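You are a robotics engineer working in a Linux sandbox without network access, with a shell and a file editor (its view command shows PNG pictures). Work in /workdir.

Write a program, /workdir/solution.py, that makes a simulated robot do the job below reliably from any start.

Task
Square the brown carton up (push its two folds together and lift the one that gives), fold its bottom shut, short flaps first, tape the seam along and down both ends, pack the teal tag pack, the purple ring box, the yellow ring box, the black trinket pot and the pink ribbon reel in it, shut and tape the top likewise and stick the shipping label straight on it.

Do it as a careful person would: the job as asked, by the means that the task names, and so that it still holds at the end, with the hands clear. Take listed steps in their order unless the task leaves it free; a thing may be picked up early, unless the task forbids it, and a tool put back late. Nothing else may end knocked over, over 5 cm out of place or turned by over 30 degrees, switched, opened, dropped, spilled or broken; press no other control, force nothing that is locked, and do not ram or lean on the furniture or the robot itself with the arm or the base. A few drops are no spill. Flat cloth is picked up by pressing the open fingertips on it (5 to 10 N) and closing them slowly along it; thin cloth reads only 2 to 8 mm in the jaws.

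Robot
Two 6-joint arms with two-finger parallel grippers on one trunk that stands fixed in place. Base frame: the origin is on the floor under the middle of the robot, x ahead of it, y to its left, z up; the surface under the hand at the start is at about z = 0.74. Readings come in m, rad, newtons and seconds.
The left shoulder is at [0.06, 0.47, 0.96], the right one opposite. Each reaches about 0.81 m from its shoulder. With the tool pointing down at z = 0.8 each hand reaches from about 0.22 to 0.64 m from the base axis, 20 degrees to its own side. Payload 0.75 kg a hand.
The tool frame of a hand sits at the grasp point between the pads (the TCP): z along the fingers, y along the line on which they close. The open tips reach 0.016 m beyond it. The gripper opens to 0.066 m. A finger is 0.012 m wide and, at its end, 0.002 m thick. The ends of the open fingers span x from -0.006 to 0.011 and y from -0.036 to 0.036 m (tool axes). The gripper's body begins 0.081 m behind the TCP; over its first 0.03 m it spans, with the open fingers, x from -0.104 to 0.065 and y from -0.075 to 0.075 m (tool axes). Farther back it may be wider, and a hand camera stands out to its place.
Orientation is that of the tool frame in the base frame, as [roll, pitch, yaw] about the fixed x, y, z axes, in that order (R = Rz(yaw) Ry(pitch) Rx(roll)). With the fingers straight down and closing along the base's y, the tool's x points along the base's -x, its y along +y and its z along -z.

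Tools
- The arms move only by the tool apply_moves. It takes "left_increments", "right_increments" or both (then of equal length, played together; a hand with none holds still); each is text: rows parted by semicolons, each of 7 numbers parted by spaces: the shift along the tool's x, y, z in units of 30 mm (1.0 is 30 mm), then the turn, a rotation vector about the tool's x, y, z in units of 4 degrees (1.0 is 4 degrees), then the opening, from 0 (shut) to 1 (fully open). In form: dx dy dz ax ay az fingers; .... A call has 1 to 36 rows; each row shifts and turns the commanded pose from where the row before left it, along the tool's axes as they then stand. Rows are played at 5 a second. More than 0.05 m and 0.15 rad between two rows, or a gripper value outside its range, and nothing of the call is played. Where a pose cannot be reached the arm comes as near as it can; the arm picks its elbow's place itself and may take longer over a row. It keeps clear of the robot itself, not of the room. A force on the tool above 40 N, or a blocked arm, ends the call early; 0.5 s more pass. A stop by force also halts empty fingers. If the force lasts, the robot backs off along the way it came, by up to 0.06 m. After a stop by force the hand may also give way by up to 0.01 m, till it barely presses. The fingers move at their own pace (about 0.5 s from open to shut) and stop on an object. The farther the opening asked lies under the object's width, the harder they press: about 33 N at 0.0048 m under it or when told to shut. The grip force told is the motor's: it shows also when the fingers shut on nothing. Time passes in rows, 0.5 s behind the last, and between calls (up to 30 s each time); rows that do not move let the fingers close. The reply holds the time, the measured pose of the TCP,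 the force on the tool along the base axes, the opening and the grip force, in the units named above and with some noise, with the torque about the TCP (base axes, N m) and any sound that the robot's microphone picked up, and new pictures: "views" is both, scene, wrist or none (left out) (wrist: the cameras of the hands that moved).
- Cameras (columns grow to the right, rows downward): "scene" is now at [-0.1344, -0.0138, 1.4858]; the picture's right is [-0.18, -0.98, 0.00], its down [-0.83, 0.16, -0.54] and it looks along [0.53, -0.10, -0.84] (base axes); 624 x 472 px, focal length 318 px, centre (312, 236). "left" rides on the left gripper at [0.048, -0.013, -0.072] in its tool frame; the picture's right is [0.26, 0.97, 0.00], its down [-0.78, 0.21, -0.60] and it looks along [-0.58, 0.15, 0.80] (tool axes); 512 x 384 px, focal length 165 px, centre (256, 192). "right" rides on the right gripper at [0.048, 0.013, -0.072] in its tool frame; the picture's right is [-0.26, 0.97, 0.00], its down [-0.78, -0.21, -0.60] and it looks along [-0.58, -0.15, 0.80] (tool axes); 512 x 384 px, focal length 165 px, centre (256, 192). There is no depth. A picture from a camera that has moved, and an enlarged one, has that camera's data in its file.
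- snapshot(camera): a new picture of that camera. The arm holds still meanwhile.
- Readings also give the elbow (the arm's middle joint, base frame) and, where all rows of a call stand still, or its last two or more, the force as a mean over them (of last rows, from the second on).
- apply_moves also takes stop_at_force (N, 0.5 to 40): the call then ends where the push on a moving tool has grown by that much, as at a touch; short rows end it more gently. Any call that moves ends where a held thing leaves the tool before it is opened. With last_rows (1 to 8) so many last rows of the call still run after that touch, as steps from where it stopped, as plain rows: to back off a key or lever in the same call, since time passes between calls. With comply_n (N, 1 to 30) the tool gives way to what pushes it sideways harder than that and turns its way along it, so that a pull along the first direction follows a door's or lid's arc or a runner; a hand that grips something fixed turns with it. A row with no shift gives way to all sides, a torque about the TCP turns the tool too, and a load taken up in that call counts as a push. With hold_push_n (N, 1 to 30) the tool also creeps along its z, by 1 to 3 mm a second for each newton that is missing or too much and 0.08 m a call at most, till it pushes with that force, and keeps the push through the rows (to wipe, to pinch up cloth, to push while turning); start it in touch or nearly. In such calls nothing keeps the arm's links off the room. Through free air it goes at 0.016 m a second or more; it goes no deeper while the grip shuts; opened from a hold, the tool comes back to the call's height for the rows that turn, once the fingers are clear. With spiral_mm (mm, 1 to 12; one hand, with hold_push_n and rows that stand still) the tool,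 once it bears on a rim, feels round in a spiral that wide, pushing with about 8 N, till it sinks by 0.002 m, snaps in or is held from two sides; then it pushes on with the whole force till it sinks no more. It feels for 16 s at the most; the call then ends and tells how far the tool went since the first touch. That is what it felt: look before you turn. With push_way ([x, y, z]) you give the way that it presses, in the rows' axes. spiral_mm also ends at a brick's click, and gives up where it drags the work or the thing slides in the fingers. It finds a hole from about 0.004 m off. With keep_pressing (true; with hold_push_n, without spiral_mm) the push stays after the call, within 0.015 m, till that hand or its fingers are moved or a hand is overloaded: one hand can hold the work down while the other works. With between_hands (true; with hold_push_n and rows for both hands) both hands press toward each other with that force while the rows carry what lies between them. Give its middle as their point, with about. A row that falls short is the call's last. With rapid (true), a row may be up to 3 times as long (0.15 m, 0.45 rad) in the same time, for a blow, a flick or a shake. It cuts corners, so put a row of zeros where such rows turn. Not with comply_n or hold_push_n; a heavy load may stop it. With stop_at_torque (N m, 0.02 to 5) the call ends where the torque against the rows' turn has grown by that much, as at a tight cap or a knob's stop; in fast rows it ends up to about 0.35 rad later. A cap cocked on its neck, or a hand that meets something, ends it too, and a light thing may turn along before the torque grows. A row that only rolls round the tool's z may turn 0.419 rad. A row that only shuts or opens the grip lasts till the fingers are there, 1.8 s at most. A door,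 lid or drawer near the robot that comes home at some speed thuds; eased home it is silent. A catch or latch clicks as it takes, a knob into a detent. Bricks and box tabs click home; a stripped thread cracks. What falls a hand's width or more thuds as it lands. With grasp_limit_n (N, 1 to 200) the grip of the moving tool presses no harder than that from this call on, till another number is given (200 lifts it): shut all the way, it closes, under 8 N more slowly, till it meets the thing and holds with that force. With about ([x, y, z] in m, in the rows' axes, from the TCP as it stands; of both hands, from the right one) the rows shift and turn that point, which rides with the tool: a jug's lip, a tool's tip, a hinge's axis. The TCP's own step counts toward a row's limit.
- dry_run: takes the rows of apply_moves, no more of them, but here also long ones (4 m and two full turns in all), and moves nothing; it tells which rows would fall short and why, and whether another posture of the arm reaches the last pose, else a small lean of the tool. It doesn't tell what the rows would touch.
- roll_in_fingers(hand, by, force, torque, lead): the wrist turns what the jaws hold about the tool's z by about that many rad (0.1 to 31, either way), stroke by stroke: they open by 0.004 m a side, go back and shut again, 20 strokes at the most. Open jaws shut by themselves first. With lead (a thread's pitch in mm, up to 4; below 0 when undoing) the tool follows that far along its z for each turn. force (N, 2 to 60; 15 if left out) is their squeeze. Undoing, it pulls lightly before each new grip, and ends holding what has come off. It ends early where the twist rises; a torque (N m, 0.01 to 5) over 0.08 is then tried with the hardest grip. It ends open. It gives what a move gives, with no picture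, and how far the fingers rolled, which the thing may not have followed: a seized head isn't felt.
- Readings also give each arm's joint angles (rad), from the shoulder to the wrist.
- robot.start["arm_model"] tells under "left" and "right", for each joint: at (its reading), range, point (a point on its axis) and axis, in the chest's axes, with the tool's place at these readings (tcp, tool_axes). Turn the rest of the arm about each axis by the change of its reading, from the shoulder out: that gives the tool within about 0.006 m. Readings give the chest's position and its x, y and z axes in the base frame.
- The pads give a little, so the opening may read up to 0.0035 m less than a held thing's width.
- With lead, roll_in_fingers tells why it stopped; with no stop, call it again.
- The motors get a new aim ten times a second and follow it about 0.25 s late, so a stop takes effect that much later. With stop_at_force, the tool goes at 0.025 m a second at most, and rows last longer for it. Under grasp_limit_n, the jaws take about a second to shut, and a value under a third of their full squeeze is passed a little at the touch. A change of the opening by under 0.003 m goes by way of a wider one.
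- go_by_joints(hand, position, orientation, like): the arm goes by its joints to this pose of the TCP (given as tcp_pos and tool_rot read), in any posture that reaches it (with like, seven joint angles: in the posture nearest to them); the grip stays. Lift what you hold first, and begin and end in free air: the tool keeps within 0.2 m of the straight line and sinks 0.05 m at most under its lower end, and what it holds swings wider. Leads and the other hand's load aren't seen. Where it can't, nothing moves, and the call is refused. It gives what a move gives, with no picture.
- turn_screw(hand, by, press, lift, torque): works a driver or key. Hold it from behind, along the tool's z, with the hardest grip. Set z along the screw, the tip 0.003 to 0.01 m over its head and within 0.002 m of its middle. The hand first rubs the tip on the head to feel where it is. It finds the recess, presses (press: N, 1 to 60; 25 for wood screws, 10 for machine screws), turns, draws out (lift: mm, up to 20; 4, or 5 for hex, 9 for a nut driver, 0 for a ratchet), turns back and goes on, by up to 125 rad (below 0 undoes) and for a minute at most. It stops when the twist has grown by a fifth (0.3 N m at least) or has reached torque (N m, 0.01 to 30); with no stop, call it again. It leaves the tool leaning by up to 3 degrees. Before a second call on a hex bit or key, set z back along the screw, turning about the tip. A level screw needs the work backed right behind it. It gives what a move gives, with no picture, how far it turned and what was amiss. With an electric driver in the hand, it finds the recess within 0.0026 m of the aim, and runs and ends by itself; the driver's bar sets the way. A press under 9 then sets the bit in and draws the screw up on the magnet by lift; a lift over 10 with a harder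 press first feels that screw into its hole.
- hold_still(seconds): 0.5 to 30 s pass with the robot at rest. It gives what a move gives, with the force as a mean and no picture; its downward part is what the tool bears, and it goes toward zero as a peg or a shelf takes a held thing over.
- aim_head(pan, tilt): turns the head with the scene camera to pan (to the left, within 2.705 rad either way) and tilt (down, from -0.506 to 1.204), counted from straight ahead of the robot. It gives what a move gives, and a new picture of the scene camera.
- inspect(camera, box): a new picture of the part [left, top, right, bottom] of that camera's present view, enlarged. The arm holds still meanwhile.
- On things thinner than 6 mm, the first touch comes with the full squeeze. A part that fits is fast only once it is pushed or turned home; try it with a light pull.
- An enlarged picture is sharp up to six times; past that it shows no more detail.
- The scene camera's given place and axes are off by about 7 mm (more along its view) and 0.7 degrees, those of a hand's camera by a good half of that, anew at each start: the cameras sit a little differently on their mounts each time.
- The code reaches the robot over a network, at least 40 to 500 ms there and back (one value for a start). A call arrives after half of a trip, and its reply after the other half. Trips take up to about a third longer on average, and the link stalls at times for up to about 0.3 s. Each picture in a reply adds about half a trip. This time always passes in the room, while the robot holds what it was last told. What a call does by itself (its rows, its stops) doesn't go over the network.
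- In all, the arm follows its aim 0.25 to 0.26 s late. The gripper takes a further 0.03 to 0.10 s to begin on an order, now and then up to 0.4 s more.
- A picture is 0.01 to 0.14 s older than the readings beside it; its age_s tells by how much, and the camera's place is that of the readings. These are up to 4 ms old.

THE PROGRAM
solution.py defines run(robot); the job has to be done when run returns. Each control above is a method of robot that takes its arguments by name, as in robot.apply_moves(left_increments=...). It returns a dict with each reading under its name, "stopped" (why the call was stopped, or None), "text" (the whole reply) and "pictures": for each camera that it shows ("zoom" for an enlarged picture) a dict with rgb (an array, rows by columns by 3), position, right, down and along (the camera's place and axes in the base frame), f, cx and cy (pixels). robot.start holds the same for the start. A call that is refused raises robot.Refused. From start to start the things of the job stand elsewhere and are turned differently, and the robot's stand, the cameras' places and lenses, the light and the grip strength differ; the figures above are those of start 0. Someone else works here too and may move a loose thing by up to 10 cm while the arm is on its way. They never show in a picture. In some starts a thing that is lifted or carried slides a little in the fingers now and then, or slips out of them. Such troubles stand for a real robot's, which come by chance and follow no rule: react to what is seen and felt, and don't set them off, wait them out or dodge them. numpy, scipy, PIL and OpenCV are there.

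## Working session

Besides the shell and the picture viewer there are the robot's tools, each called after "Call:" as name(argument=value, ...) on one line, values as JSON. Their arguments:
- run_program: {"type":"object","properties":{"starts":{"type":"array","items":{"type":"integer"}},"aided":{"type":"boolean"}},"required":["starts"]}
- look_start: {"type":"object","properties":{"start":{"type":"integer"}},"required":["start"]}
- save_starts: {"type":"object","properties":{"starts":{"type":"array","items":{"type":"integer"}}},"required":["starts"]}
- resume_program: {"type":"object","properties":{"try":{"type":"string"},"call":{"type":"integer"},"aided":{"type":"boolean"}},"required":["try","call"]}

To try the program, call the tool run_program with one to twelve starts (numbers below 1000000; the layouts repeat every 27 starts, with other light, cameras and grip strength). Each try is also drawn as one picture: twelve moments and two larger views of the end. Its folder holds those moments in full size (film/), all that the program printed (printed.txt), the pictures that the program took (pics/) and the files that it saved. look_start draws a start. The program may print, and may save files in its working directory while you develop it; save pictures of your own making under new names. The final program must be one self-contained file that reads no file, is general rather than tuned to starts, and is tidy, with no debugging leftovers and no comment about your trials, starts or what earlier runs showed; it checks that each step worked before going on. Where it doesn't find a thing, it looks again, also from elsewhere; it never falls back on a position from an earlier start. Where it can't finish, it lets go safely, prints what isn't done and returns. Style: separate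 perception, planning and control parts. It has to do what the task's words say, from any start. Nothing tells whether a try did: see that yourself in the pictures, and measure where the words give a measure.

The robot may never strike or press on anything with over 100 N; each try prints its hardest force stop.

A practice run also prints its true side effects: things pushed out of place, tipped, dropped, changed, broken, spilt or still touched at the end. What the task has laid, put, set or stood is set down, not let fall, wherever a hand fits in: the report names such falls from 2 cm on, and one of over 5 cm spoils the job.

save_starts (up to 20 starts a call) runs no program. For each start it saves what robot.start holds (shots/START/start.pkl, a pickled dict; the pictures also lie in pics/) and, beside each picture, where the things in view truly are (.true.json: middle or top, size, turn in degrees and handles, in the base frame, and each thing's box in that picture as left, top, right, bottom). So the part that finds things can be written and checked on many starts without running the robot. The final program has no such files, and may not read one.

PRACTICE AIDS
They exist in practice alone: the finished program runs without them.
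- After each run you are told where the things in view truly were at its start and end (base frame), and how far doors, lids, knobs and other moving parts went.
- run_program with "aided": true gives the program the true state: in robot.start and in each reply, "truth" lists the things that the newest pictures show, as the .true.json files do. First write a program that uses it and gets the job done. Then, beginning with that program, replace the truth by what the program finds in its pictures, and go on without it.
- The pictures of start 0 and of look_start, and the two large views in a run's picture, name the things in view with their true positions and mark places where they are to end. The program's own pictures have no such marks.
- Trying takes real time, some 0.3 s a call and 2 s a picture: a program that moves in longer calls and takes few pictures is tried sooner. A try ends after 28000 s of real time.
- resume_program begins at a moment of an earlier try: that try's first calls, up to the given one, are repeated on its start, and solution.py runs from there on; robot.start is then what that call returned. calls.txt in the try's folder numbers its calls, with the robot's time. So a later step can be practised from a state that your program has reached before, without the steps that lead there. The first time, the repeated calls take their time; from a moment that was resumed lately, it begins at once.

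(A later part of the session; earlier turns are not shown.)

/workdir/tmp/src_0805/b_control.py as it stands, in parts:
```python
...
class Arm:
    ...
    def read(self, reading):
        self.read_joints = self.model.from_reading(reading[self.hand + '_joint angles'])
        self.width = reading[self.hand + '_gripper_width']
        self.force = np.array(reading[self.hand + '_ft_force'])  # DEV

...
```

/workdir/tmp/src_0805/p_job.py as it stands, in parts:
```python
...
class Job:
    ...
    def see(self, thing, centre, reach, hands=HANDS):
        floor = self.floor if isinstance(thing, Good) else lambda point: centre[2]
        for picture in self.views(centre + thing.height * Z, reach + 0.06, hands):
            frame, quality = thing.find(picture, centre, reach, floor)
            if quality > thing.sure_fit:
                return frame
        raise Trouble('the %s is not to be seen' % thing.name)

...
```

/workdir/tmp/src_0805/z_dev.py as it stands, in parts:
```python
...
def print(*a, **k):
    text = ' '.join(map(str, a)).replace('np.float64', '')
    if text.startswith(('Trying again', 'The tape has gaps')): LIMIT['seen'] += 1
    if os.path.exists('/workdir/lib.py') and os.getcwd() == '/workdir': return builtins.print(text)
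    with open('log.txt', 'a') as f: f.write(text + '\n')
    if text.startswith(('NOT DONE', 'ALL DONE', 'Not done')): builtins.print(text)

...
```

```bash
cd /workdir; W=190 ./lg 86 16 '== step 3' | head -70; echo ......; W=190 ./lg 86 14 '== step 11' '== step 12' | head -40; echo ......;  W=190 ./lg 86 15 '== step 3' '== step 4' | head -40
```

```text
== step 3 call 129 t 272 
  SEE upended 0.361 -0.089 1 sh90 fl [-38   2 -66 -28] q0.63 | err [-0. -0. -0.] bbf=-54 bw=89
  [creased] l e[-4. -5.  6.] F[-2.  4.  4.] w0.0 | r e[ 4. -2.  6.] F[-3. -3.  2.] w0.0 rbf=122 lbf=123 rw=88 lw=88 bw=92 fbf=-36 bbf=-54
== step 3 call 138 t 312 
  SEE upended 0.362 -0.093 -6 sh87 fl [-38  71 -68  38] q0.62 | err [-1.  1. -0.] bbf=-54 bw=92 rbf=73
  [wedged] r e[ -2.  -2. -10.] F[1. 1. 2.] w46.3 bw=93 fbf=-36 rbf=97 bbf=-54 lbf=103 rw=87 lw=87
  [closed] l e[ 1. -1.  3.] F[-0.  1. 18.] w65.6 fbf=91 bw=93 rbf=98 lbf=104 bbf=-54 btf=3 rw=87 lw=87
  [closed] r e[ 6.  3. 14.] F[-7. -9. 26.] w66.0 bbf=76 fbf=90 rbf=90 lbf=90 bw=93 rw=87 lw=87 ftf=19
Trying again, as the right flap does not go down.
== step 3 call 156 t 360 
  SEE upended 0.375 -0.064 -2 sh88 fl [50 88 31 88] q0.64 | err [-1. -1. -0.] bbf=30 bw=92
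  [closed] l e[ 3. -2.  3.] F[-0.  2. 17.] w65.9 fbf=90 lbf=90 rbf=90 bbf=30 bw=92 rw=88 lw=88 ftf=6
  [closed] r e[4. 2. 4.] F[-1. -2. 16.] w66.0 bbf=90 fbf=90 rbf=90 bw=92 lbf=90 rw=88 lw=88 btf=-6
  [straddled] l e[-0.  1. -2.] F[-0. -0. 24.] w65.9 rbf=90 rw=88 bbf=90 fbf=90 bw=92 lbf=90 btf=-5
  SEE upended 0.375 -0.059 -2 sh89 fl [90 95 90 95] q0.00 | err [-4. -1.  1.] rbf=90 rw=88 bbf=90 fbf=90 bw=92 lbf=90 btf=-5
  tape [ 0.514 -0.529  0.74 ] -6 q0.57 c0.41 
  tape [ 0.514 -0.528  0.74 ] -5 q0.53 c0.25 err [-0.  1.]
== step 3 call 189 t 452 gun
Trying again, as the right hand cannot reach [ 0.517 -0.067  1.082] pointing [ 0.06  0.55 -0.84].
Withdrawing again, as the right hand cannot reach [ 0.527 -0.068  1.074] pointing [ 0.06  0.55 -0.84].
Withdrawing again, as the right hand cannot reach [ 0.525 -0.068  1.075] pointing [ 0.06  0.55 -0.84].
Withdrawing again, as the right hand cannot reach [ 0.525 -0.068  1.075] pointing [ 0.06  0.55 -0.84].
NOT DONE shut and tape the bottom
== step 3 call 200 t 470 end
......
== step 11 call 461 t 1025 
  SEE upright 0.365 -0.258 0 sh92 fl [-56  78 -52 -41] q0.63 | err [-1. -4.  2.] btf=-55 ltf=-24 bw=92 lw=88 bbf=90 lbf=90 rtf=-33
  pinch [2.3, 2.6]
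== step 11 call 472 t 1050 
  SEE upright 0.386 -0.102 1 sh92 fl [-61  73 -52 -33] q0.65 | err [-0. -5.  2.] btf=-51 ltf=-24 bw=92
  [creased] l e[-1. -4.  5.] F[-2.  5.  3.] w0.0 | r e[4. 1. 7.] F[-6. -5.  6.] w0.0 rtf=117 ltf=117 rw=88 lw=88 lbf=90 rbf=90 bw=92 bbf=90
== step 11 call 481 t 1084 
  SEE upright 0.384 -0.101 -2 sh92 fl [-59  72 -53  70] q0.68 | err [ 1. -4.  2.] btf=-51 bw=92
  [wedged] r e[-0. -2. -1.] F[-4. -1. 14.] w37.2 bw=92 ftf=-56 btf=-51 bbf=90 ltf=88 rtf=72 rbf=90 fbf=90
  ASTRAY #490 range(0, 18) {'left': (array([-0.85,  0.76,  1.4 , -1.35,  0.62,  1.78]), array([-0.76,  0.71,  1.45, -1.57,  0.71,  1.98]), array([ 0.418, -0.047,  0.894]), array([1.1, 0.5, 0
Trying again, as a move ended early: stopped in row 18 (left hand): the force on the tool passed its limit at 44 N (the readings are from after the stop); the commanded pose is now the measu
== step 11 call 491 t 1113 
  SEE upright 0.410 -0.130 -3 sh93 fl [ -1  91 -53  65] q0.68 | err [-1. -3.  2.] btf=-51 bw=93
  pinch [2.5, 2.5]
== step 11 call 508 t 1151 
  SEE upright 0.381 -0.100 -0 sh93 fl [-24  71 -59  65] q0.64 | err [ 0. -4.  2.] btf=-57
  [creased] l e[ 4. -3.  2.] F[-0.  3.  2.] w0.0 | r e[3. 0. 5.] F[-6. -4.  7.] w0.0 rtf=117 ltf=119 lw=87 rw=87 lbf=90 rbf=90 bw=93 bbf=90
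== step 11 call 517 t 1186 
  SEE upright 0.383 -0.099 0 sh93 fl [-24  72 -58  70] q0.67 | err [ 1. -5.  2.] btf=-57 bw=93
  [wedged] r e[-3. -3. -8.] F[ 0. -0.  3.] w44.8 bw=93 ftf=-23 bbf=90 btf=-57 ltf=101 rtf=89 lbf=90 fbf=90
  [closed] l e[ 2. -2.  0.] F[-2.  1. 16.] w65.9 ftf=90 bw=93 bbf=90 btf=-57 rtf=91 ltf=102 lbf=90 fbf=90
  [closed] r e[ 1. -4.  1.] F[-2. -2.  9.] w65.5 btf=90 ftf=90 rtf=90 bw=93 ltf=90 fbf=90 bbf=90 rw=87
  MISS left 0.02 [ 0.3036 -0.0959  0.9255] [ 0.3144 -0.0849  0.9132]
  [straddled] l e[ 7.  6. -4.] F[ 1. -0. 23.] w65.8 ltf=90 lw=87 ftf=90 btf=90 lbf=90 bw=93 fbf=90 bbf=90
  SEE upright 0.382 -0.092 -3 sh91 fl [90 95 90 95] q0.00 | err [ 2. -3.  2.] ltf=90 lw=87 ftf=90 btf=90 lbf=90 bw=93 fbf=90 bbf=90
  tape [ 0.509 -0.538  0.74 ] -1 q0.59 c0.38 
  tape [ 0.402 -0.531  0.74 ] -22 q0.16 c0.12 
  tape [ 0.509 -0.538  0.74 ] -1 q0.58 c0.37 err [-2. -3.]
== step 11 call 555 t 1281 gun
  #563 heard: snap, rip
== step 11 call 596 t 1348 edge
  #607 heard: rip, snap, rip
  #611 heard: snap
  [gun down] r e[ 2. -1.  1.] F[-4.  1.  1.] w21.8 bw=93 bbf=90 btf=90
== step 11 call 625 t 1418 
  SEE upright 0.381 -0.091 -4 sh93 fl [90 95 88 95] q0.55 | err [ 0. -3.  2.] 
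  tape seam [-0.5  -0.54 -0.59 -0.62 -0.64 -0.68 -0.7  -0.72 -0.74 -0.77 -0.76 -0.79 -0.78 -0.78] across [-24  22]
  tape near end [-0.56 -0.57 -0.56 -0.56 -0.54 -0.48 -0.46 -0.45] across [-24  22]
  tape far end [-0.42 -0.44 -0.38 -0.37 -0.36 -0.35 -0.34 -0.32] across [-36  38]
  shares {'seam': (1.0), 'near end': (1.0), 'far end': (1.0)}
......
== step 3 call 114 t 258 
  SEE upended 0.357 -0.086 0 sh91 fl [-36   2 -55 -18] q0.67 | err [ 5. -6. -0.] bbf=-52 bw=89
  [creased] l e[-4. -5.  7.] F[-1. -0.  5.] w0.0 | r e[ 5. -0.  6.] F[-2. -2.  3.] w0.2 rbf=121 lbf=120 rw=88 lw=88 bw=92 fbf=-36 bbf=-52
== step 3 call 123 t 300 
  SEE upended 0.359 -0.089 -7 sh88 fl [-37  72 -58  70] q0.68 | err [ 5. -6. -0.] bbf=-52 bw=92
  [wedged] r e[-2. -2. -9.] F[1. 0. 2.] w38.3 bw=92 fbf=-36 bbf=-52 rbf=95 lbf=92 rw=88 lw=88
  [closed] l e[ 9.  2. 31.] F[-6. 16. 31.] w66.2 fbf=42 bw=93 rbf=103 lbf=98 bbf=-52 rw=87 btf=7 lw=87
Trying again, as the left flap does not go down.
== step 3 call 134 t 332 
  SEE upended 0.360 -0.118 -7 sh87 fl [ 11  72 -62  86] q0.67 | err [ 4. -5. -0.] bbf=-52 bw=92 rbf=72 rw=88
  pinch [2.7, 2.7]
== step 3 call 151 t 379 
  SEE upended 0.362 -0.108 0 sh89 fl [-36  73 -58  70] q0.69 | err [ 4. -7. -0.] bbf=-57 bw=91 rbf=72 rw=89
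  [creased] l e[ 1. -2.  3.] F[-0.  4.  2.] w0.1 | r e[2. 3. 2.] F[-4. -1.  2.] w0.0 rbf=122 lbf=122 rw=88 lw=88 bw=92 fbf=-35
== step 3 call 160 t 417 
  SEE upended 0.363 -0.108 0 sh89 fl [-36  74 -58  22] q0.65 | err [ 4. -7. -0.] bbf=-57 bw=92 rbf=73 rw=88
  [wedged] r e[ -1.  -5. -10.] F[1. 0. 1.] w45.5 bw=92 fbf=-35 bbf=-57 rbf=98 lbf=99 rw=88 lw=88
  [closed] l e[ 2. -1.  3.] F[ 1.  1. 16.] w65.7 fbf=90 bw=92 rbf=93 bbf=-57 lbf=94 btf=3 rw=88 lw=88
  [closed] r e[2. 2. 2.] F[-1. -2. 15.] w65.9 bbf=90 fbf=90 rbf=90 bw=92 lbf=90 rw=88 lw=88 btf=-3
  [straddled] l e[ 1. -0. -3.] F[ 0. -1. 25.] w65.6 rbf=90 rw=88 bbf=90 fbf=90 bw=92 lbf=90
  SEE upended 0.366 -0.109 -1 sh88 fl [90 95 90 95] q0.00 | err [ 2. -5. -0.] rbf=90 rw=88 bbf=90 fbf=90 bw=92 lbf=90
  tape [ 0.515 -0.515  0.74 ] 4 q0.58 c0.39 
  tape [ 0.517 -0.517  0.74 ] 6 q0.58 c0.34 err [ 2. -6.]
== step 3 call 198 t 525 gun
== step 3 call 245 t 621 edge
  #264 heard: snap
  [gun down] r e[ 1. -0.  1.] F[-4.  0.  2.] w21.7 bw=92 bbf=90
== step 3 call 277 t 703 
  SEE upended 0.368 -0.115 0 sh88 fl [86 95 84 26] q0.58 | err [ 4. -5. -0.] bw=92 bbf=90 rbf=90 rw=88
  tape seam [-0.44 -0.49 -0.55 -0.59 -0.61 -0.66 -0.7  -0.72 -0.73 -0.76 -0.78 -0.8  -0.8  -0.8 ] across [-24  22]
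  tape near end [-0.75 -0.75 -0.73 -0.7  -0.69 -0.67 -0.65 -0.65] across [-24  22]
  tape far end [-0.55 -0.57 -0.55 -0.51 -0.5  -0.48 -0.47 -0.49] across [-42  60]
  shares {'seam': (1.0), 'near end': (1.0), 'far end': (1.0)}
== step 4 call 284 t 724 
```

```bash
cd /workdir; grep -h -E "^\s+\[(wedged|closed|straddled|creased)\]" runs/08[26]_start*/log.txt | wc -l; for f in runs/08[26]_start*/log.txt; do grep -E "^\s+\[(wedged)\]" $f | sed "s/^/$(echo $f | cut -c6-16) /" | cut -c1-150; done
```

```text
248
082_start12   [wedged] r e[-1. -1. -8.] F[2. 1. 3.] w37.2 bw=92 fbf=-36 bbf=-54 rbf=92 lbf=92 rw=88 lw=88
082_start12   [wedged] r e[ -2.  -4. -11.] F[1. 0. 1.] w48.0 bw=92 fbf=-29 bbf=-55 rbf=98 lbf=103 rw=88 lw=88
082_start12   [wedged] r e[ 1. -2.  3.] F[-5. -4. 17.] w39.3 bw=92 ftf=-56 btf=-53 bbf=90 ltf=85 rtf=65 rbf=90
082_start12   [wedged] r e[-0. -4. -7.] F[-1.  1.  2.] w43.8 bw=92 ftf=-25 bbf=90 btf=-58 ltf=98 rtf=90 fbf=90 lbf=90
082_start13   [wedged] r e[ 2. -4. -7.] F[1. 0. 5.] w46.1 bw=93 fbf=-36 bbf=-53 rbf=93 lbf=102 lw=87 rw=87
082_start13   [wedged] r e[-1. -4. -8.] F[2. 2. 3.] w44.7 bw=92 ftf=-55 bbf=90 btf=-54 rtf=93 ltf=99 rbf=90 fbf=90
086_start14   [wedged] r e[-1. -4. -9.] F[0. 1. 2.] w46.9 bw=93 fbf=-35 bbf=-54 rbf=98 lbf=101 rw=87 lw=87
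086_start14   [wedged] r e[-0. -2. -1.] F[-4. -1. 14.] w37.2 bw=92 ftf=-56 btf=-51 bbf=90 ltf=88 rtf=72 rbf=90 fbf=90
086_start14   [wedged] r e[-3. -3. -8.] F[ 0. -0.  3.] w44.8 bw=93 ftf=-23 bbf=90 btf=-57 ltf=101 rtf=89 lbf=90 fbf=90
086_start15   [wedged] r e[-2. -2. -9.] F[1. 0. 2.] w38.3 bw=92 fbf=-36 bbf=-52 rbf=95 lbf=92 rw=88 lw=88
086_start15   [wedged] r e[ -1.  -5. -10.] F[1. 0. 1.] w45.5 bw=92 fbf=-35 bbf=-57 rbf=98 lbf=99 rw=88 lw=88
086_start15   [wedged] r e[-5. -3. -7.] F[-1. -1.  4.] w43.0 bw=92 ftf=-55 bbf=90 btf=-51 ltf=103 rtf=80 lbf=90 fbf=90
086_start16   [wedged] r e[ -2.  -2. -10.] F[1. 1. 2.] w46.3 bw=93 fbf=-36 rbf=97 bbf=-54 lbf=103 rw=87 lw=87
086_start17   [wedged] r e[-2. -5. -8.] F[0. 1. 1.] w46.9 bw=92 fbf=-37 bbf=-51 rbf=98 lbf=100 rw=88 lw=88
086_start17   [wedged] r e[-3. -4. -7.] F[-1.  2.  3.] w46.0 bw=92 ftf=-54 bbf=90 btf=-50 ltf=103 rtf=88 lbf=90 fbf=90
086_start19   [wedged] r e[ -2.  -4. -11.] F[1. 0. 3.] w45.0 bw=92 fbf=-37 bbf=-53 rbf=100 lbf=98 rw=88 lw=88
086_start19   [wedged] r e[-3. -4. -8.] F[0. 1. 2.] w44.5 bw=92 ftf=-54 bbf=90 btf=-53 ltf=102 rtf=89 lbf=90 fbf=90
086_start20   [wedged] r e[ -3.  -2. -10.] F[-1. -0.  1.] w46.6 bw=92 fbf=-35 rbf=99 bbf=-54 lbf=101 rw=88 lw=88
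086_start20   [wedged] r e[-4. -2. -7.] F[0. 0. 2.] w44.6 bw=92 bbf=90 ftf=-55 btf=-51 ltf=101 rtf=90 fbf=90 lbf=90
086_start21   [wedged] r e[ -0.  -5. -11.] F[2. 1. 1.] w43.9 bw=92 fbf=-36 bbf=-55 rbf=99 lbf=99 rw=88 lw=88
086_start21   [wedged] r e[-3. -4. -7.] F[2. 0. 4.] w45.0 bw=92 ftf=-52 bbf=90 btf=-54 ltf=100 rtf=90 lbf=90 fbf=90
086_start22   [wedged] r e[ -1.  -4. -12.] F[-1. -1.  4.] w39.8 bw=93 fbf=-36 bbf=-54 rbf=96 lbf=97 rw=87 lw=87
086_start23   [wedged] r e[-2. -3. -9.] F[1. 1. 2.] w45.5 bw=93 fbf=-37 bbf=-53 rbf=96 lbf=100 rw=87 lw=87
086_start23   [wedged] r e[-2. -4. -7.] F[2. 1. 2.] w44.2 bw=92 ftf=-56 bbf=90 btf=-53 ltf=99 rtf=89 fbf=90 rbf=90
086_start24   [wedged] r e[ -2.  -5. -12.] F[0. 1. 2.] w44.4 bw=93 fbf=-37 bbf=-52 rbf=96 lbf=102 rw=87 lw=87
086_start25   [wedged] r e[ -5.  -1. -11.] F[-0.  1.  2.] w44.8 bw=92 fbf=-35 bbf=-54 rbf=100 lbf=98 rw=88 lw=88
086_start25   [wedged] r e[-2. -2. -4.] F[-0.  0.  3.] w43.6 bw=92 ftf=-55 btf=-52 bbf=90 ltf=98 rtf=85 lbf=90 fbf=90
086_start26   [wedged] r e[-1. -3. -5.] F[2. 1. 4.] w37.1 bw=92 fbf=-36 bbf=-53 rbf=89 lbf=90 rw=88 lw=88
086_start26   [wedged] r e[-3. -2. -8.] F[-1.  1.  4.] w43.0 bw=92 ftf=-55 bbf=90 btf=-51 ltf=99 rtf=91 fbf=90 lbf=90sed: -e expression #1, char 17: unknown option to 's'
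sed: -e expression #1, char 17: unknown option to 's'
sed: -e expression #1, char 17: unknown option to 's'
sed: -e expression #1, char 17: unknown option to 's'
sed: -e expression #1, char 17: unknown option to 's'
sed: -e expression #1, char 17: unknown option to 's'
sed: -e expression #1, char 17: unknown option to 's'
sed: -e expression #1, char 17: unknown option to 's'
```

```bash
cd /workdir; python3 - <<'EOF'
import glob,re
for f in sorted(glob.glob('runs/08[0126]_start*/log.txt')):
    L=open(f).read().split('\n'); see=''
    for i,l in enumerate(L):
        if l.startswith('  SEE'): see=l
        if '[wedged]' in l:
            a=dict(re.findall(r'(\w+)=(-?\d+)',l)); top='upright' in see
            k='t' if top else 'b'
            nxt=[x for x in L[i+1:i+4] if '[closed]' in x or x.startswith('Trying')]
            res=[]
            for x in nxt[:3]:
                if 'closed' in x:
                    b=dict(re.findall(r'(\w+)=(-?\d+)',x)); h=x.split()[1]
                    res.append('%s %s %s'%(h, b.get(('f' if h=='l' else 'b')+k+'f'), re.search(r'e\[.*?\] F\[.*?\]',x).group(0).replace('.','').replace('  ',' ')))
                else: res.append('TRY')
            print(f[5:16].ljust(11),k,' '.join(see.split()[2:6]),re.search(r'err \[.*?\]',see).group(0).replace('.','') if 'err' in see else '', re.search(r'e\[.*?\]',l).group(0).replace('.',''), re.search(r'w[\d.]+',l).group(0),a.get('r'+k+'f'),a.get('l'+k+'f'),'|',' | '.join(res))
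EOF
```

```text
080_start10 b 0.363 -0.093 -7 sh88 err [ 1 -1 -0] e[-2 -2 -3] w36.4 86 90 | l 90 e[2 1 3] F[-2 2 18] | r 90 e[ 3 -0 3] F[-2 -1 16]
080_start11 b 0.368 -0.104 -4 sh88 err [-5  3 -0] e[-1 -3 -7] w44.3 96 96 | l 90 e[ 1 -1 1] F[-1 1 18] | r 90 e[2 3 1] F[-3 -2 15]
080_start11 t 0.384 -0.096 -1 sh93 err [-6  3  2] e[ -3  -4 -10] w46.5 95 101 | l 91 e[ 3 -1 -1] F[-0 2 16] | r 90 e[ 1 -2 0] F[-2 -2 8]
080_start2/ b 0.360 -0.092 -5 sh90 err [-0 -3 -0] e[ -2  -3 -10] w45.6 97 102 | l 90 e[5 0 2] F[-1 1 17] | r 90 e[2 1 3] F[-2 -2 16]
080_start3/ b 0.359 -0.098 -6 sh88 err [-1 -3 -0] e[ -3  -2 -12] w45.8 94 109 | l 91 e[3 1 2] F[ 2 -1 18] | r 90 e[3 1 3] F[-2 -2 15]
080_start3/ t 0.377 -0.104 -2 sh93 err [-2 -3  2] e[ -1  -7 -11] w37.9 89 97 | l 90 e[3 1 1] F[-1 2 18] | r 90 e[ 2 -3 1] F[-2 -2 8]
080_start5/ b 0.365 -0.092 -6 sh87 err [ 8 -4 -0] e[-1 -3 -8] w45.7 90 104 | l 90 e[ 2 -1 5] F[ 0 0 17] | r 90 e[3 1 3] F[-1 -1 18]
082_start0/ b 0.365 -0.097 -3 sh88 err [ 2 -2 -0] e[-2 -3 -8] w45.0 93 102 | l 91 e[ 3 -1 3] F[ 0 1 16] | r 90 e[ 6 -0 3] F[-1 -2 16]
082_start0/ t 0.382 -0.099 -1 sh93 err [ 0 -1  2] e[-1 -3 -7] w44.4 94 97 | l 91 e[3 0 1] F[-1 2 17] | r 90 e[ 2 -3 1] F[-3 -1 10]
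082_start12 b 0.373 -0.092 -4 sh87 err [-2 -3 -0] e[-1 -1 -8] w37.2 92 92 | l -27 e[ 3  8 -26] F[ 0 -0 2] | TRY
082_start12 b 0.365 -0.095 1 sh89 err [-3 -5 -0] e[ -2  -4 -11] w48.0 98 103 | l 91 e[ 1 -3 1] F[-1 2 18] | r 90 e[3 1 2] F[-2 -2 16]
082_start12 t 0.385 -0.099 -2 sh93 err [-4 -4  2] e[ 1 -2  3] w39.3 65 85 | 
082_start12 t 0.382 -0.099 -0 sh92 err [-4 -3  2] e[-0 -4 -7] w43.8 90 98 | l 90 e[ 3 -1 0] F[-2 4 16] | r 90 e[ 3 -4 1] F[-2 -2 8]
082_start13 b 0.370 -0.098 -6 sh88 err [-2 -1 -0] e[ 2 -4 -7] w46.1 93 102 | l 91 e[ 1 -1 3] F[-2 3 17] | r 90 e[2 1 2] F[-0 -2 14]
082_start13 t 0.386 -0.099 -2 sh93 err [-3  0  2] e[-1 -4 -8] w44.7 93 99 | l 91 e[ 1 -1 -0] F[-1 1 16] | r 90 e[ 0 -1 2] F[-2 -2 9]
082_start2/ b 0.360 -0.096 -7 sh88 err [-1 -3 -0] e[ -2  -4 -11] w46.3 98 101 | l 90 e[ 1 -2 1] F[-0 1 16] | r 90 e[3 1 2] F[-1 -3 16]
082_start2/ t 0.385 -0.102 -4 sh92 err [-2 -3  2] e[-1 -3 -2] w35.0 80 85 | l 90 e[ 5 1 -1] F[-1 2 16] | r 90 e[ 3 -3 2] F[-1 -2 10]
082_start3/ b 0.361 -0.093 -4 sh88 err [ 0 -4 -0] e[ -2  -4 -10] w46.7 98 101 | l 91 e[-1 -3 3] F[-2 3 16] | r 90 e[ 5 -2 4] F[-1 -2 15]
082_start3/ t 0.378 -0.101 -2 sh93 err [-1 -4  2] e[ 3 -2  3] w39.6 64 86 | 
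082_start3/ t 0.384 -0.100 -0 sh93 err [-1 -4  2] e[-3 -5 -8] w45.2 90 102 | l 90 e[ 5 -2 -0] F[-1 1 17] | r 90 e[ 1 -5 1] F[-1 -1 7]
082_start4/ b 0.371 -0.091 -7 sh88 err [-0  5 -0] e[-2 -2 -9] w45.2 92 103 | l 91 e[ 0 -0 2] F[-0 -0 16] | r 90 e[4 0 3] F[-1 -2 15]
082_start4/ t 0.379 -0.096 -3 sh92 err [-2  5  2] e[ -3  -5 -11] w45.7 97 100 | l 91 e[3 0 0] F[-0 1 16] | r 81 e[-3 5 8] F[-1 -3 16]
082_start6/ b 0.363 -0.098 0 sh89 err [ 0 -0 -0] e[-2 -4 -9] w37.5 93 94 | l 91 e[ 1 -3 3] F[-2 2 17] | r 80 e[ 4 0 11] F[-5 -9 24]
082_start6/ t 0.385 -0.098 -4 sh92 err [-0  2  2] e[ -2  -2 -11] w46.3 94 104 | l 90 e[ 3 0 -0] F[-1 1 17] | r 90 e[ 0 -1 2] F[-2 -1 8]
082_start7/ b 0.362 -0.088 -6 sh88 err [-1 -1 -0] e[-3 -2 -7] w44.4 97 96 | l 90 e[ 3 -3 2] F[-1 0 18] | r 90 e[3 1 3] F[-1 -2 17]
082_start7/ t 0.386 -0.098 -3 sh93 err [-2 -1  2] e[ 0 -3 -6] w41.7 89 95 | l 90 e[4 1 0] F[-1 2 17] | r 90 e[ 1 -1 1] F[-1 -1 9]
082_start8/ b 0.362 -0.085 -5 sh87 err [-3 -3 -0] e[-3 -3 -9] w36.7 90 96 | l 90 e[3 1 2] F[-2 3 16] | r 90 e[3 3 3] F[-2 -1 16]
082_start8/ t 0.384 -0.092 -0 sh93 err [-4 -3  2] e[ 0 -3 -3] w42.8 91 92 | l 90 e[3 0 1] F[-2 3 18] | r 90 e[ 5 -1 2] F[-1 -1 9]
082_start9/ b 0.358 -0.083 -6 sh87 err [-1  2 -0] e[ -4  -3 -11] w46.3 99 101 | l 91 e[ 5 -2 3] F[-0 1 18] | r 90 e[3 1 1] F[-0 -1 12]
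082_start9/ t 0.379 -0.095 -1 sh93 err [-3  2  2] e[-4 -2 -4] w37.4 79 90 | l 90 e[ 4 -2 1] F[ 2 -2 14] | r 90 e[ 1 -6 -0] F[-2 -2 5]
086_start14 b 0.360 -0.087 -6 sh87 err [ 2 -5 -0] e[-1 -4 -9] w46.9 98 101 | l 90 e[ 2 -2 3] F[ 1 1 18] | r 90 e[3 1 3] F[-1 -2 15]
086_start14 t 0.384 -0.101 -2 sh92 err [ 1 -4  2] e[-0 -2 -1] w37.2 72 88 | TRY
086_start14 t 0.383 -0.099 0 sh93 err [ 1 -5  2] e[-3 -3 -8] w44.8 89 101 | l 90 e[ 2 -2 0] F[-2 1 16] | r 90 e[ 1 -4 1] F[-2 -2 9]
086_start15 b 0.359 -0.089 -7 sh88 err [ 5 -6 -0] e[-2 -2 -9] w38.3 95 92 | l 42 e[ 9 2 31] F[-6 16 31] | TRY
086_start15 b 0.363 -0.108 0 sh89 err [ 4 -7 -0] e[ -1  -5 -10] w45.5 98 99 | l 90 e[ 2 -1 3] F[ 1 1 16] | r 90 e[2 2 2] F[-1 -2 15]
086_start15 t 0.385 -0.101 -3 sh93 err [ 3 -6  2] e[-5 -3 -7] w43.0 80 103 | l 90 e[ 4 -0 2] F[-2 3 16] | r 90 e[ 0 -2 0] F[-2 -2 8]
086_start16 b 0.362 -0.093 -6 sh87 err [-1  1 -0] e[ -2  -2 -10] w46.3 97 103 | l 91 e[ 1 -1 3] F[-0 1 18] | r 76 e[ 6 3 14] F[-7 -9 26] | TRY
086_start17 b 0.367 -0.127 -8 sh88 err [-0 -1 -0] e[-2 -5 -8] w46.9 98 100 | l 90 e[ 3 -1 3] F[-1 2 16] | r 90 e[2 0 2] F[-3 -2 16]
086_start17 t 0.382 -0.130 -3 sh93 err [-0 -1  2] e[-3 -4 -7] w46.0 88 103 | l 90 e[ 3 -0 0] F[-2 4 17] | r 90 e[ 2 -2 1] F[-1 -0 9]
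086_start19 b 0.359 -0.085 -8 sh88 err [ 0  4 -0] e[ -2  -4 -11] w45.0 100 98 | l 91 e[ 2 -2 4] F[ 0 0 17] | r 90 e[ 3 -1 3] F[-1 -2 15]
086_start19 t 0.383 -0.098 -3 sh93 err [-0  3  2] e[-3 -4 -8] w44.5 89 102 | l 90 e[ 2 -1 2] F[-2 4 17] | r 90 e[ 3 -1 2] F[-1 -2 8]
086_start20 b 0.366 -0.127 -7 sh88 err [-3  1 -0] e[ -3  -2 -10] w46.6 99 101 | l 91 e[ 1 -1 3] F[-2 2 16] | r 90 e[4 2 3] F[-0 -2 14]
086_start20 t 0.381 -0.134 -2 sh92 err [-3  1  2] e[-4 -2 -7] w44.6 90 101 | l 90 e[ 2 -1 1] F[-2 3 16] | r 90 e[ 1 -2 2] F[-2 -2 8]
086_start21 b 0.367 -0.086 -5 sh88 err [ 6 -7 -0] e[ -0  -5 -11] w43.9 99 99 | l 91 e[ 2 -2 4] F[ 1 0 16] | r 90 e[4 1 2] F[-1 -0 16]
086_start21 t 0.381 -0.097 -2 sh92 err [ 5 -7  2] e[-3 -4 -7] w45.0 90 100 | l 91 e[ 2 -2 2] F[-1 1 18] | r 90 e[1 1 1] F[-1 -2 11]
086_start22 b 0.358 -0.091 -6 sh88 err [-3  2 -0] e[ -1  -4 -12] w39.8 96 97 | l 91 e[ 2 -2 2] F[-0 0 16] | r 90 e[1 2 2] F[-2 -1 14]
086_start23 b 0.366 -0.086 -5 sh88 err [-6  4 -0] e[-2 -3 -9] w45.5 96 100 | l 91 e[-0 -2 2] F[-1 1 15] | r 90 e[4 0 3] F[-1 -2 15]
086_start23 t 0.384 -0.098 -2 sh93 err [-7  5  2] e[-2 -4 -7] w44.2 89 99 | l 90 e[ 2 -1 0] F[-2 1 17] | r 90 e[ 2 -2 1] F[-2 -2 8]
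086_start24 b 0.374 -0.082 -4 sh88 err [-7 -7 -0] e[ -2  -5 -12] w44.4 96 102 | l 91 e[ 2 -3 2] F[-1 1 16] | r 90 e[ 5 -1 3] F[-1 -2 14]
086_start25 b 0.366 -0.088 -5 sh88 err [ 2 -4 -0] e[ -5  -1 -11] w44.8 100 98 | l 90 e[-1 -2 3] F[ 0 0 17] | r 90 e[3 1 2] F[-1 -1 14]
086_start25 t 0.379 -0.097 -4 sh92 err [ 1 -3  2] e[-2 -2 -4] w43.6 85 98 | l 90 e[ 2 -4 1] F[ 1 -0 17] | r 90 e[ 1 -1 -0] F[-2 -2 12] | TRY
086_start26 b 0.361 -0.086 -6 sh88 err [-2 -4 -0] e[-1 -3 -5] w37.1 89 90 | l 90 e[4 0 3] F[ 0 2 16] | r 90 e[4 1 3] F[-0 -2 17]
086_start26 t 0.384 -0.099 -4 sh93 err [-3 -3  2] e[-3 -2 -8] w43.0 91 99 | l 91 e[ 4 1 -0] F[-1 2 17] | r 90 e[ 4 -2 1] F[-1 -1 8]
```

```bash
cd /workdir; W=200 ./lg 86 22 '== step 6' | head -60; echo ......; W=200 ./lg 86 24 '== step 3' | head -120
```

```text
== step 6 call 322 t 810 
  teal [0.536 0.113 0.748] -0 q0.66 c0.29 err [-4.  1.]
  SEE upright 0.367 -0.271 0 sh93 fl [-59 -40 -53 -34] q0.64 | err [-3.  3.  2.] btf=-55 ltf=-29 bw=93 lw=87 lbf=90 bbf=89 rtf=-32 ftf=-57
  purple [0.366 0.163 0.748] -90 q0.61 c0.35 err [-3.  1.]
  yellow [0.366 0.064 0.748] -90 q0.64 c0.19 err [-3.  2.]
  black [0.452 0.163 0.748] -0 q0.56 c0.56 err [-4.  1.]
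  pink [0.453 0.064 0.748] -0 q0.58 c0.30 err [-3.  2.]
Trying again, as no hand can get at the teal tag pack.
== step 6 call 329 t 820 
  teal [0.536 0.113 0.748] -0 q0.67 c0.29 err [-4.  1.]
  SEE upright 0.367 -0.271 0 sh93 fl [-59 -39 -53 -34] q0.65 | err [-3.  3.  2.] btf=-55 ltf=-29 bw=93 lw=87 lbf=90 bbf=89 rtf=-32 ftf=-57
  purple [0.366 0.163 0.748] -90 q0.61 c0.36 err [-3.  1.]
  yellow [0.366 0.064 0.748] -90 q0.63 c0.17 err [-3.  2.]
  black [0.452 0.163 0.748] -0 q0.56 c0.57 err [-4.  1.]
  pink [0.453 0.064 0.748] -0 q0.60 c0.30 err [-3.  2.]
Trying again, as no hand can get at the teal tag pack.
== step 6 call 336 t 827 
  teal [0.536 0.113 0.748] -0 q0.66 c0.30 err [-4.  1.]
  SEE upright 0.367 -0.271 0 sh93 fl [-59 -40 -53 -34] q0.64 | err [-3.  3.  2.] btf=-55 ltf=-29 bw=93 lw=87 lbf=90 bbf=89 rtf=-32 ftf=-57
  purple [0.366 0.163 0.748] -90 q0.62 c0.36 err [-3.  1.]
  yellow [0.366 0.064 0.748] -90 q0.63 c0.17 err [-3.  2.]
  black [0.452 0.163 0.748] -0 q0.56 c0.57 err [-4.  1.]
  pink [0.453 0.064 0.748] -0 q0.59 c0.31 err [-3.  2.]
Trying again, as no hand can get at the teal tag pack.
== step 6 call 343 t 834 
  teal [0.536 0.113 0.748] -0 q0.67 c0.29 err [-4.  1.]
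  SEE upright 0.367 -0.271 0 sh93 fl [-59 -40 -53 -34] q0.64 | err [-3.  3.  2.] btf=-55 ltf=-29 bw=93 lw=87 lbf=90 bbf=89 rtf=-32 ftf=-57
  purple [0.366 0.163 0.748] -90 q0.61 c0.36 err [-3.  1.]
  yellow [0.366 0.064 0.748] -90 q0.63 c0.17 err [-3.  2.]
  black [0.452 0.163 0.748] -0 q0.56 c0.57 err [-4.  1.]
  pink [0.453 0.064 0.748] -0 q0.59 c0.31 err [-3.  2.]
Trying again, as no hand can get at the teal tag pack.
== step 6 call 350 t 842 
  teal [0.536 0.113 0.748] -0 q0.66 c0.30 err [-4.  1.]
  SEE upright 0.367 -0.271 0 sh93 fl [-59 -40 -53 -34] q0.64 | err [-3.  3.  2.] btf=-55 ltf=-29 bw=93 lw=87 lbf=90 bbf=89 rtf=-32 ftf=-57
  purple [0.366 0.163 0.748] 0 q0.61 c0.36 err [-3.  1.]
  yellow [0.366 0.064 0.748] -90 q0.63 c0.17 err [-3.  2.]
  black [0.452 0.163 0.748] -0 q0.56 c0.57 err [-4.  1.]
  pink [0.453 0.064 0.748] -0 q0.60 c0.31 err [-3.  2.]
Trying again, as no hand can get at the teal tag pack.
NOT DONE: halted in step 6
== step 6 call 357 t 850 end
......
== step 3 call 134 t 279 
  SEE upended 0.363 -0.082 0 sh91 fl [-38   2 -56 -25] q0.65 | err [-7. -7. -0.] bbf=-52 bw=89
  [creased] l e[-1. -4.  5.] F[-0.  0.  4.] w0.0 | r e[ 5. -1.  6.] F[-2. -3.  4.] w0.0 rbf=126 lbf=118 rw=88 lw=88 bw=92 fbf=-37 bbf=-52
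== step 3 call 143 t 319 
  SEE upended 0.374 -0.082 -4 sh88 fl [-38  76 -55  70] q0.71 | err [-7. -7. -0.] bbf=-52 bw=92
  [wedged] r e[ -2.  -5. -12.] F[0. 1. 2.] w44.4 bw=93 fbf=-37 bbf=-52 rbf=96 lbf=102 rw=87 lw=87
  [closed] l e[ 2. -3.  2.] F[-1.  1. 16.] w65.9 fbf=91 bw=93 rbf=99 bbf=-52 lbf=104 btf=4 rw=87 lw=87
  [closed] r e[ 5. -1.  3.] F[-1. -2. 14.] w65.8 bbf=90 fbf=90 rbf=90 bw=93 lbf=90 rw=87 lw=87 btf=-4
  [straddled] l e[ 1. -0. -3.] F[ 1. -1. 23.] w65.7 rbf=90 rw=87 bbf=90 fbf=90 bw=93 lbf=90 ftf=7
  SEE upended 0.379 -0.088 -5 sh89 fl [90 95 90 95] q0.00 | err [-9. -8. -0.] rbf=90 rw=87 bbf=90 fbf=90 bw=93 lbf=90 ftf=7
  tape [ 0.499 -0.448  0.74 ] -5 q0.59 c0.41 
  tape [ 0.504 -0.446  0.74 ] -4 q0.46 c0.36 err [-10.  -4.]
== step 3 call 181 t 412 gun
  #217 heard: snap, rip
== step 3 call 226 t 504 edge
  #245 heard: snap
  [gun down] r e[ 2. -1.  1.] F[-3. -0. -0.] w21.9 bw=93 bbf=90 lw=87 lbf=90
== step 3 call 258 t 575 
  SEE upended 0.379 -0.093 -4 sh87 fl [91 95 84 95] q0.58 | err [-7. -7. -0.] bw=93 bbf=90
  tape seam [-0.54 -0.6  -0.62 -0.33  0.01 -0.02 -0.74 -0.76 -0.78 -0.78 -0.8  -0.81 -0.8  -0.81] across [-24  22]
  tape near end [-0.76 -0.74 -0.73 -0.74 -0.71 -0.68 -0.67 -0.66] across [-24  22]
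  tape far end [-0.3  -0.31 -0.32 -0.3  -0.27 -0.27 -0.31 -0.4 ] across [-24  30]
  shares {'seam': (0.8095238095238095), 'near end': (1.0), 'far end': (1.0)}
The tape has gaps on the seam.
  tape [ 0.505 -0.422  0.74 ] -5 q0.57 c0.40 
  tape [ 0.508 -0.421  0.74 ] -4 q0.55 c0.35 err [-11.  -5.]
== step 3 call 278 t 632 gun
== step 3 call 321 t 707 edge
  #338 heard: snap
  [gun down] r e[ 1. -0.  1.] F[-2.  1. -0.] w21.9 bw=92 bbf=90 lw=88 lbf=90
== step 3 call 351 t 778 
  SEE upended 0.380 -0.092 -4 sh87 fl [91 94 84 95] q0.55 | err [-6. -7. -0.] bw=92 bbf=90
  tape seam [-0.54 -0.6  -0.62 -0.63 -0.7  -0.71 -0.74 -0.76 -0.78 -0.78 -0.8  -0.81 -0.81 -0.81] across [-24  22]
  tape near end [-0.79 -0.78 -0.73 -0.73 -0.72 -0.7  -0.67 -0.66] across [-24  22]
  tape far end [-0.28 -0.3  -0.29 -0.28 -0.28 -0.28 -0.31 -0.4 ] across [-24  28]
  shares {'seam': (1.0), 'near end': (1.0), 'far end': (1.0)}
== step 4 call 356 t 793 
  SEE upended 0.380 -0.092 -4 sh88 fl [89 94 92 95] q0.53 | err [-7. -7. -0.] bw=92 bbf=90
== step 4 call 374 t 834 
  SEE on end 0.379 -0.108 -4 sh88 fl [90 90 90 90] q0.58 | err [ -5. -11.  -3.] bw=92 rw=88
== step 4 call 392 t 874 
  SEE upright 0.386 -0.102 -0 sh92 fl [-1  2  0 -1] q0.63 | err [-9. -6.  2.] bw=92
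== step 5 call 393 t 874 
  SEE upright 0.386 -0.102 -0 sh92 fl [-1  2  0 -1] q0.63 | err [-9. -6.  2.] bw=92
== step 5 call 401 t 899 
  SEE upright 0.385 -0.103 -1 sh92 fl [ -1 -24   0 -34] q0.64 | err [-10.  -6.   2.] bw=92 ltf=-26
  pinch [3.3, 3.3]
== step 5 call 416 t 936 
  SEE upright 0.363 -0.260 -1 sh93 fl [-57 -31 -51 -37] q0.66 | err [-11.  -7.   2.] btf=-53 ltf=-26 bw=92 lw=88 bbf=90 lbf=90 rtf=-34
== step 6 call 417 t 936 
  teal [0.484 0.204 0.748] -1 q0.67 c0.36 err [-6. -8.]
  SEE upright 0.363 -0.260 -0 sh93 fl [-57 -31 -52 -37] q0.67 | err [-11.  -7.   2.] btf=-53 ltf=-26 bw=92 lw=88 bbf=90 lbf=90 rtf=-34
  teal [0.484 0.205 0.748] -1 q0.68 c0.00 err [-6. -7.]
   off [-1.  0.  0.]
== step 6 call 430 t 963 
  teal [ 0.322 -0.019  0.74 ] -0 q0.69 c0.40 err [-9. -5.]
  SEE upright 0.363 -0.260 -0 sh93 fl [-57 -31 -52 -37] q0.67 | err [-11.  -7.   2.] btf=-53 ltf=-26 bw=92 lw=88 bbf=90 lbf=90 rtf=-34
  teal [ 0.32  -0.023  0.74 ] -1 q0.55 c0.00 err [-11.  -9.]
   off [-3. -3.  0.]
  [set] r e[-2. -1. -2.] F[-2. -2.  0.] w43.2 fbf=90 bbf=90 lbf=90 rbf=90 bw=92 lw=88 rw=88 ftf=-56
  teal [ 0.361 -0.234  0.748] -1 q0.53 c0.00 err [-13.  -7.]
   off [-3. -0.  0.]
== step 7 call 446 t 992 
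  purple [0.315 0.257 0.748] -91 q0.62 c0.32 err [-4. -5.]
  SEE upright 0.363 -0.260 -0 sh93 fl [-57 -31 -52 -36] q0.66 | err [-11.  -7.   2.] btf=-53 ltf=-26 bw=92 lw=88 bbf=90 lbf=90 rtf=-34
  purple [0.319 0.244 0.748] -90 q0.56 c0.00 err [-9.  1.]
   off [13.  4.  0.]
Trying again, as the purple ring box is no longer where it was seen.
== step 7 call 452 t 1006 
  purple [0.328 0.23  0.748] -0 q0.60 c0.29 err [-4. -5.]
  SEE upright 0.363 -0.260 -0 sh93 fl [-57 -31 -52 -36] q0.66 | err [-11.  -7.   2.] btf=-53 ltf=-26 bw=92 lw=88 bbf=90 lbf=90 rtf=-34
  purple [0.327 0.234 0.748] -1 q0.56 c0.00 err [-5. -1.]
   off [-1.  4.  0.]
Trying again, as the left hand cannot reach [0.322 0.063 0.862] pointing [ 0.29 -0.31 -0.91].
  BACK left purple ring box 0.0483 [0.326 0.187 0.869] pointing [ 0.    0.42 -0.91] {'name': 'purple ring box', 'centre': [0.332, 0.199, 0.852], 'size': [0.051, 0.051, 0.04], 'yaw': -90.0, 'tilt': 0, 
== step 7 call 469 t 1040 
  purple [0.33  0.23  0.748] -1 q0.58 c0.28 err [-5. -5.]
  SEE upright 0.363 -0.260 -0 sh93 fl [-57 -31 -52 -36] q0.66 | err [-11.  -7.   2.] btf=-53 ltf=-26 bw=92 lw=88 bbf=90 lbf=90 rtf=-34
  purple [0.329 0.233 0.748] -0 q0.54 c0.00 err [-6. -2.]
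   off [-1.  4.  0.]
Trying again, as the left hand cannot reach [0.322 0.063 0.862] pointing [ 0.29 -0.31 -0.91].
  BACK left purple ring box 0.0482 [0.328 0.187 0.865] pointing [ 0.01  0.43 -0.9 ] {'name': 'purple ring box', 'centre': [0.334, 0.199, 0.846], 'size': [0.051, 0.051, 0.04], 'yaw': -90.0, 'tilt': 0, 
== step 7 call 486 t 1074 
  purple [0.333 0.229 0.748] -1 q0.58 c0.28 err [-4. -5.]
  SEE upright 0.363 -0.260 -0 sh93 fl [-57 -31 -52 -36] q0.66 | err [-11.  -7.   2.] btf=-53 ltf=-26 bw=92 lw=88 bbf=90 lbf=90 rtf=-34
  purple [0.332 0.233 0.748] -1 q0.51 c0.00 err [-5. -1.]
   off [-1.  4.  0.]
Trying again, as the left hand cannot reach [0.323 0.063 0.862] pointing [ 0.29 -0.31 -0.91].
  BACK left purple ring box 0.0484 [0.332 0.186 0.863] pointing [ 0.    0.43 -0.9 ] {'name': 'purple ring box', 'centre': [0.338, 0.196, 0.846], 'size': [0.051, 0.051, 0.04], 'yaw': -90.0, 'tilt': 0, 
NOT DONE: halted in step 7
== step 7 call 503 t 1108 end
```

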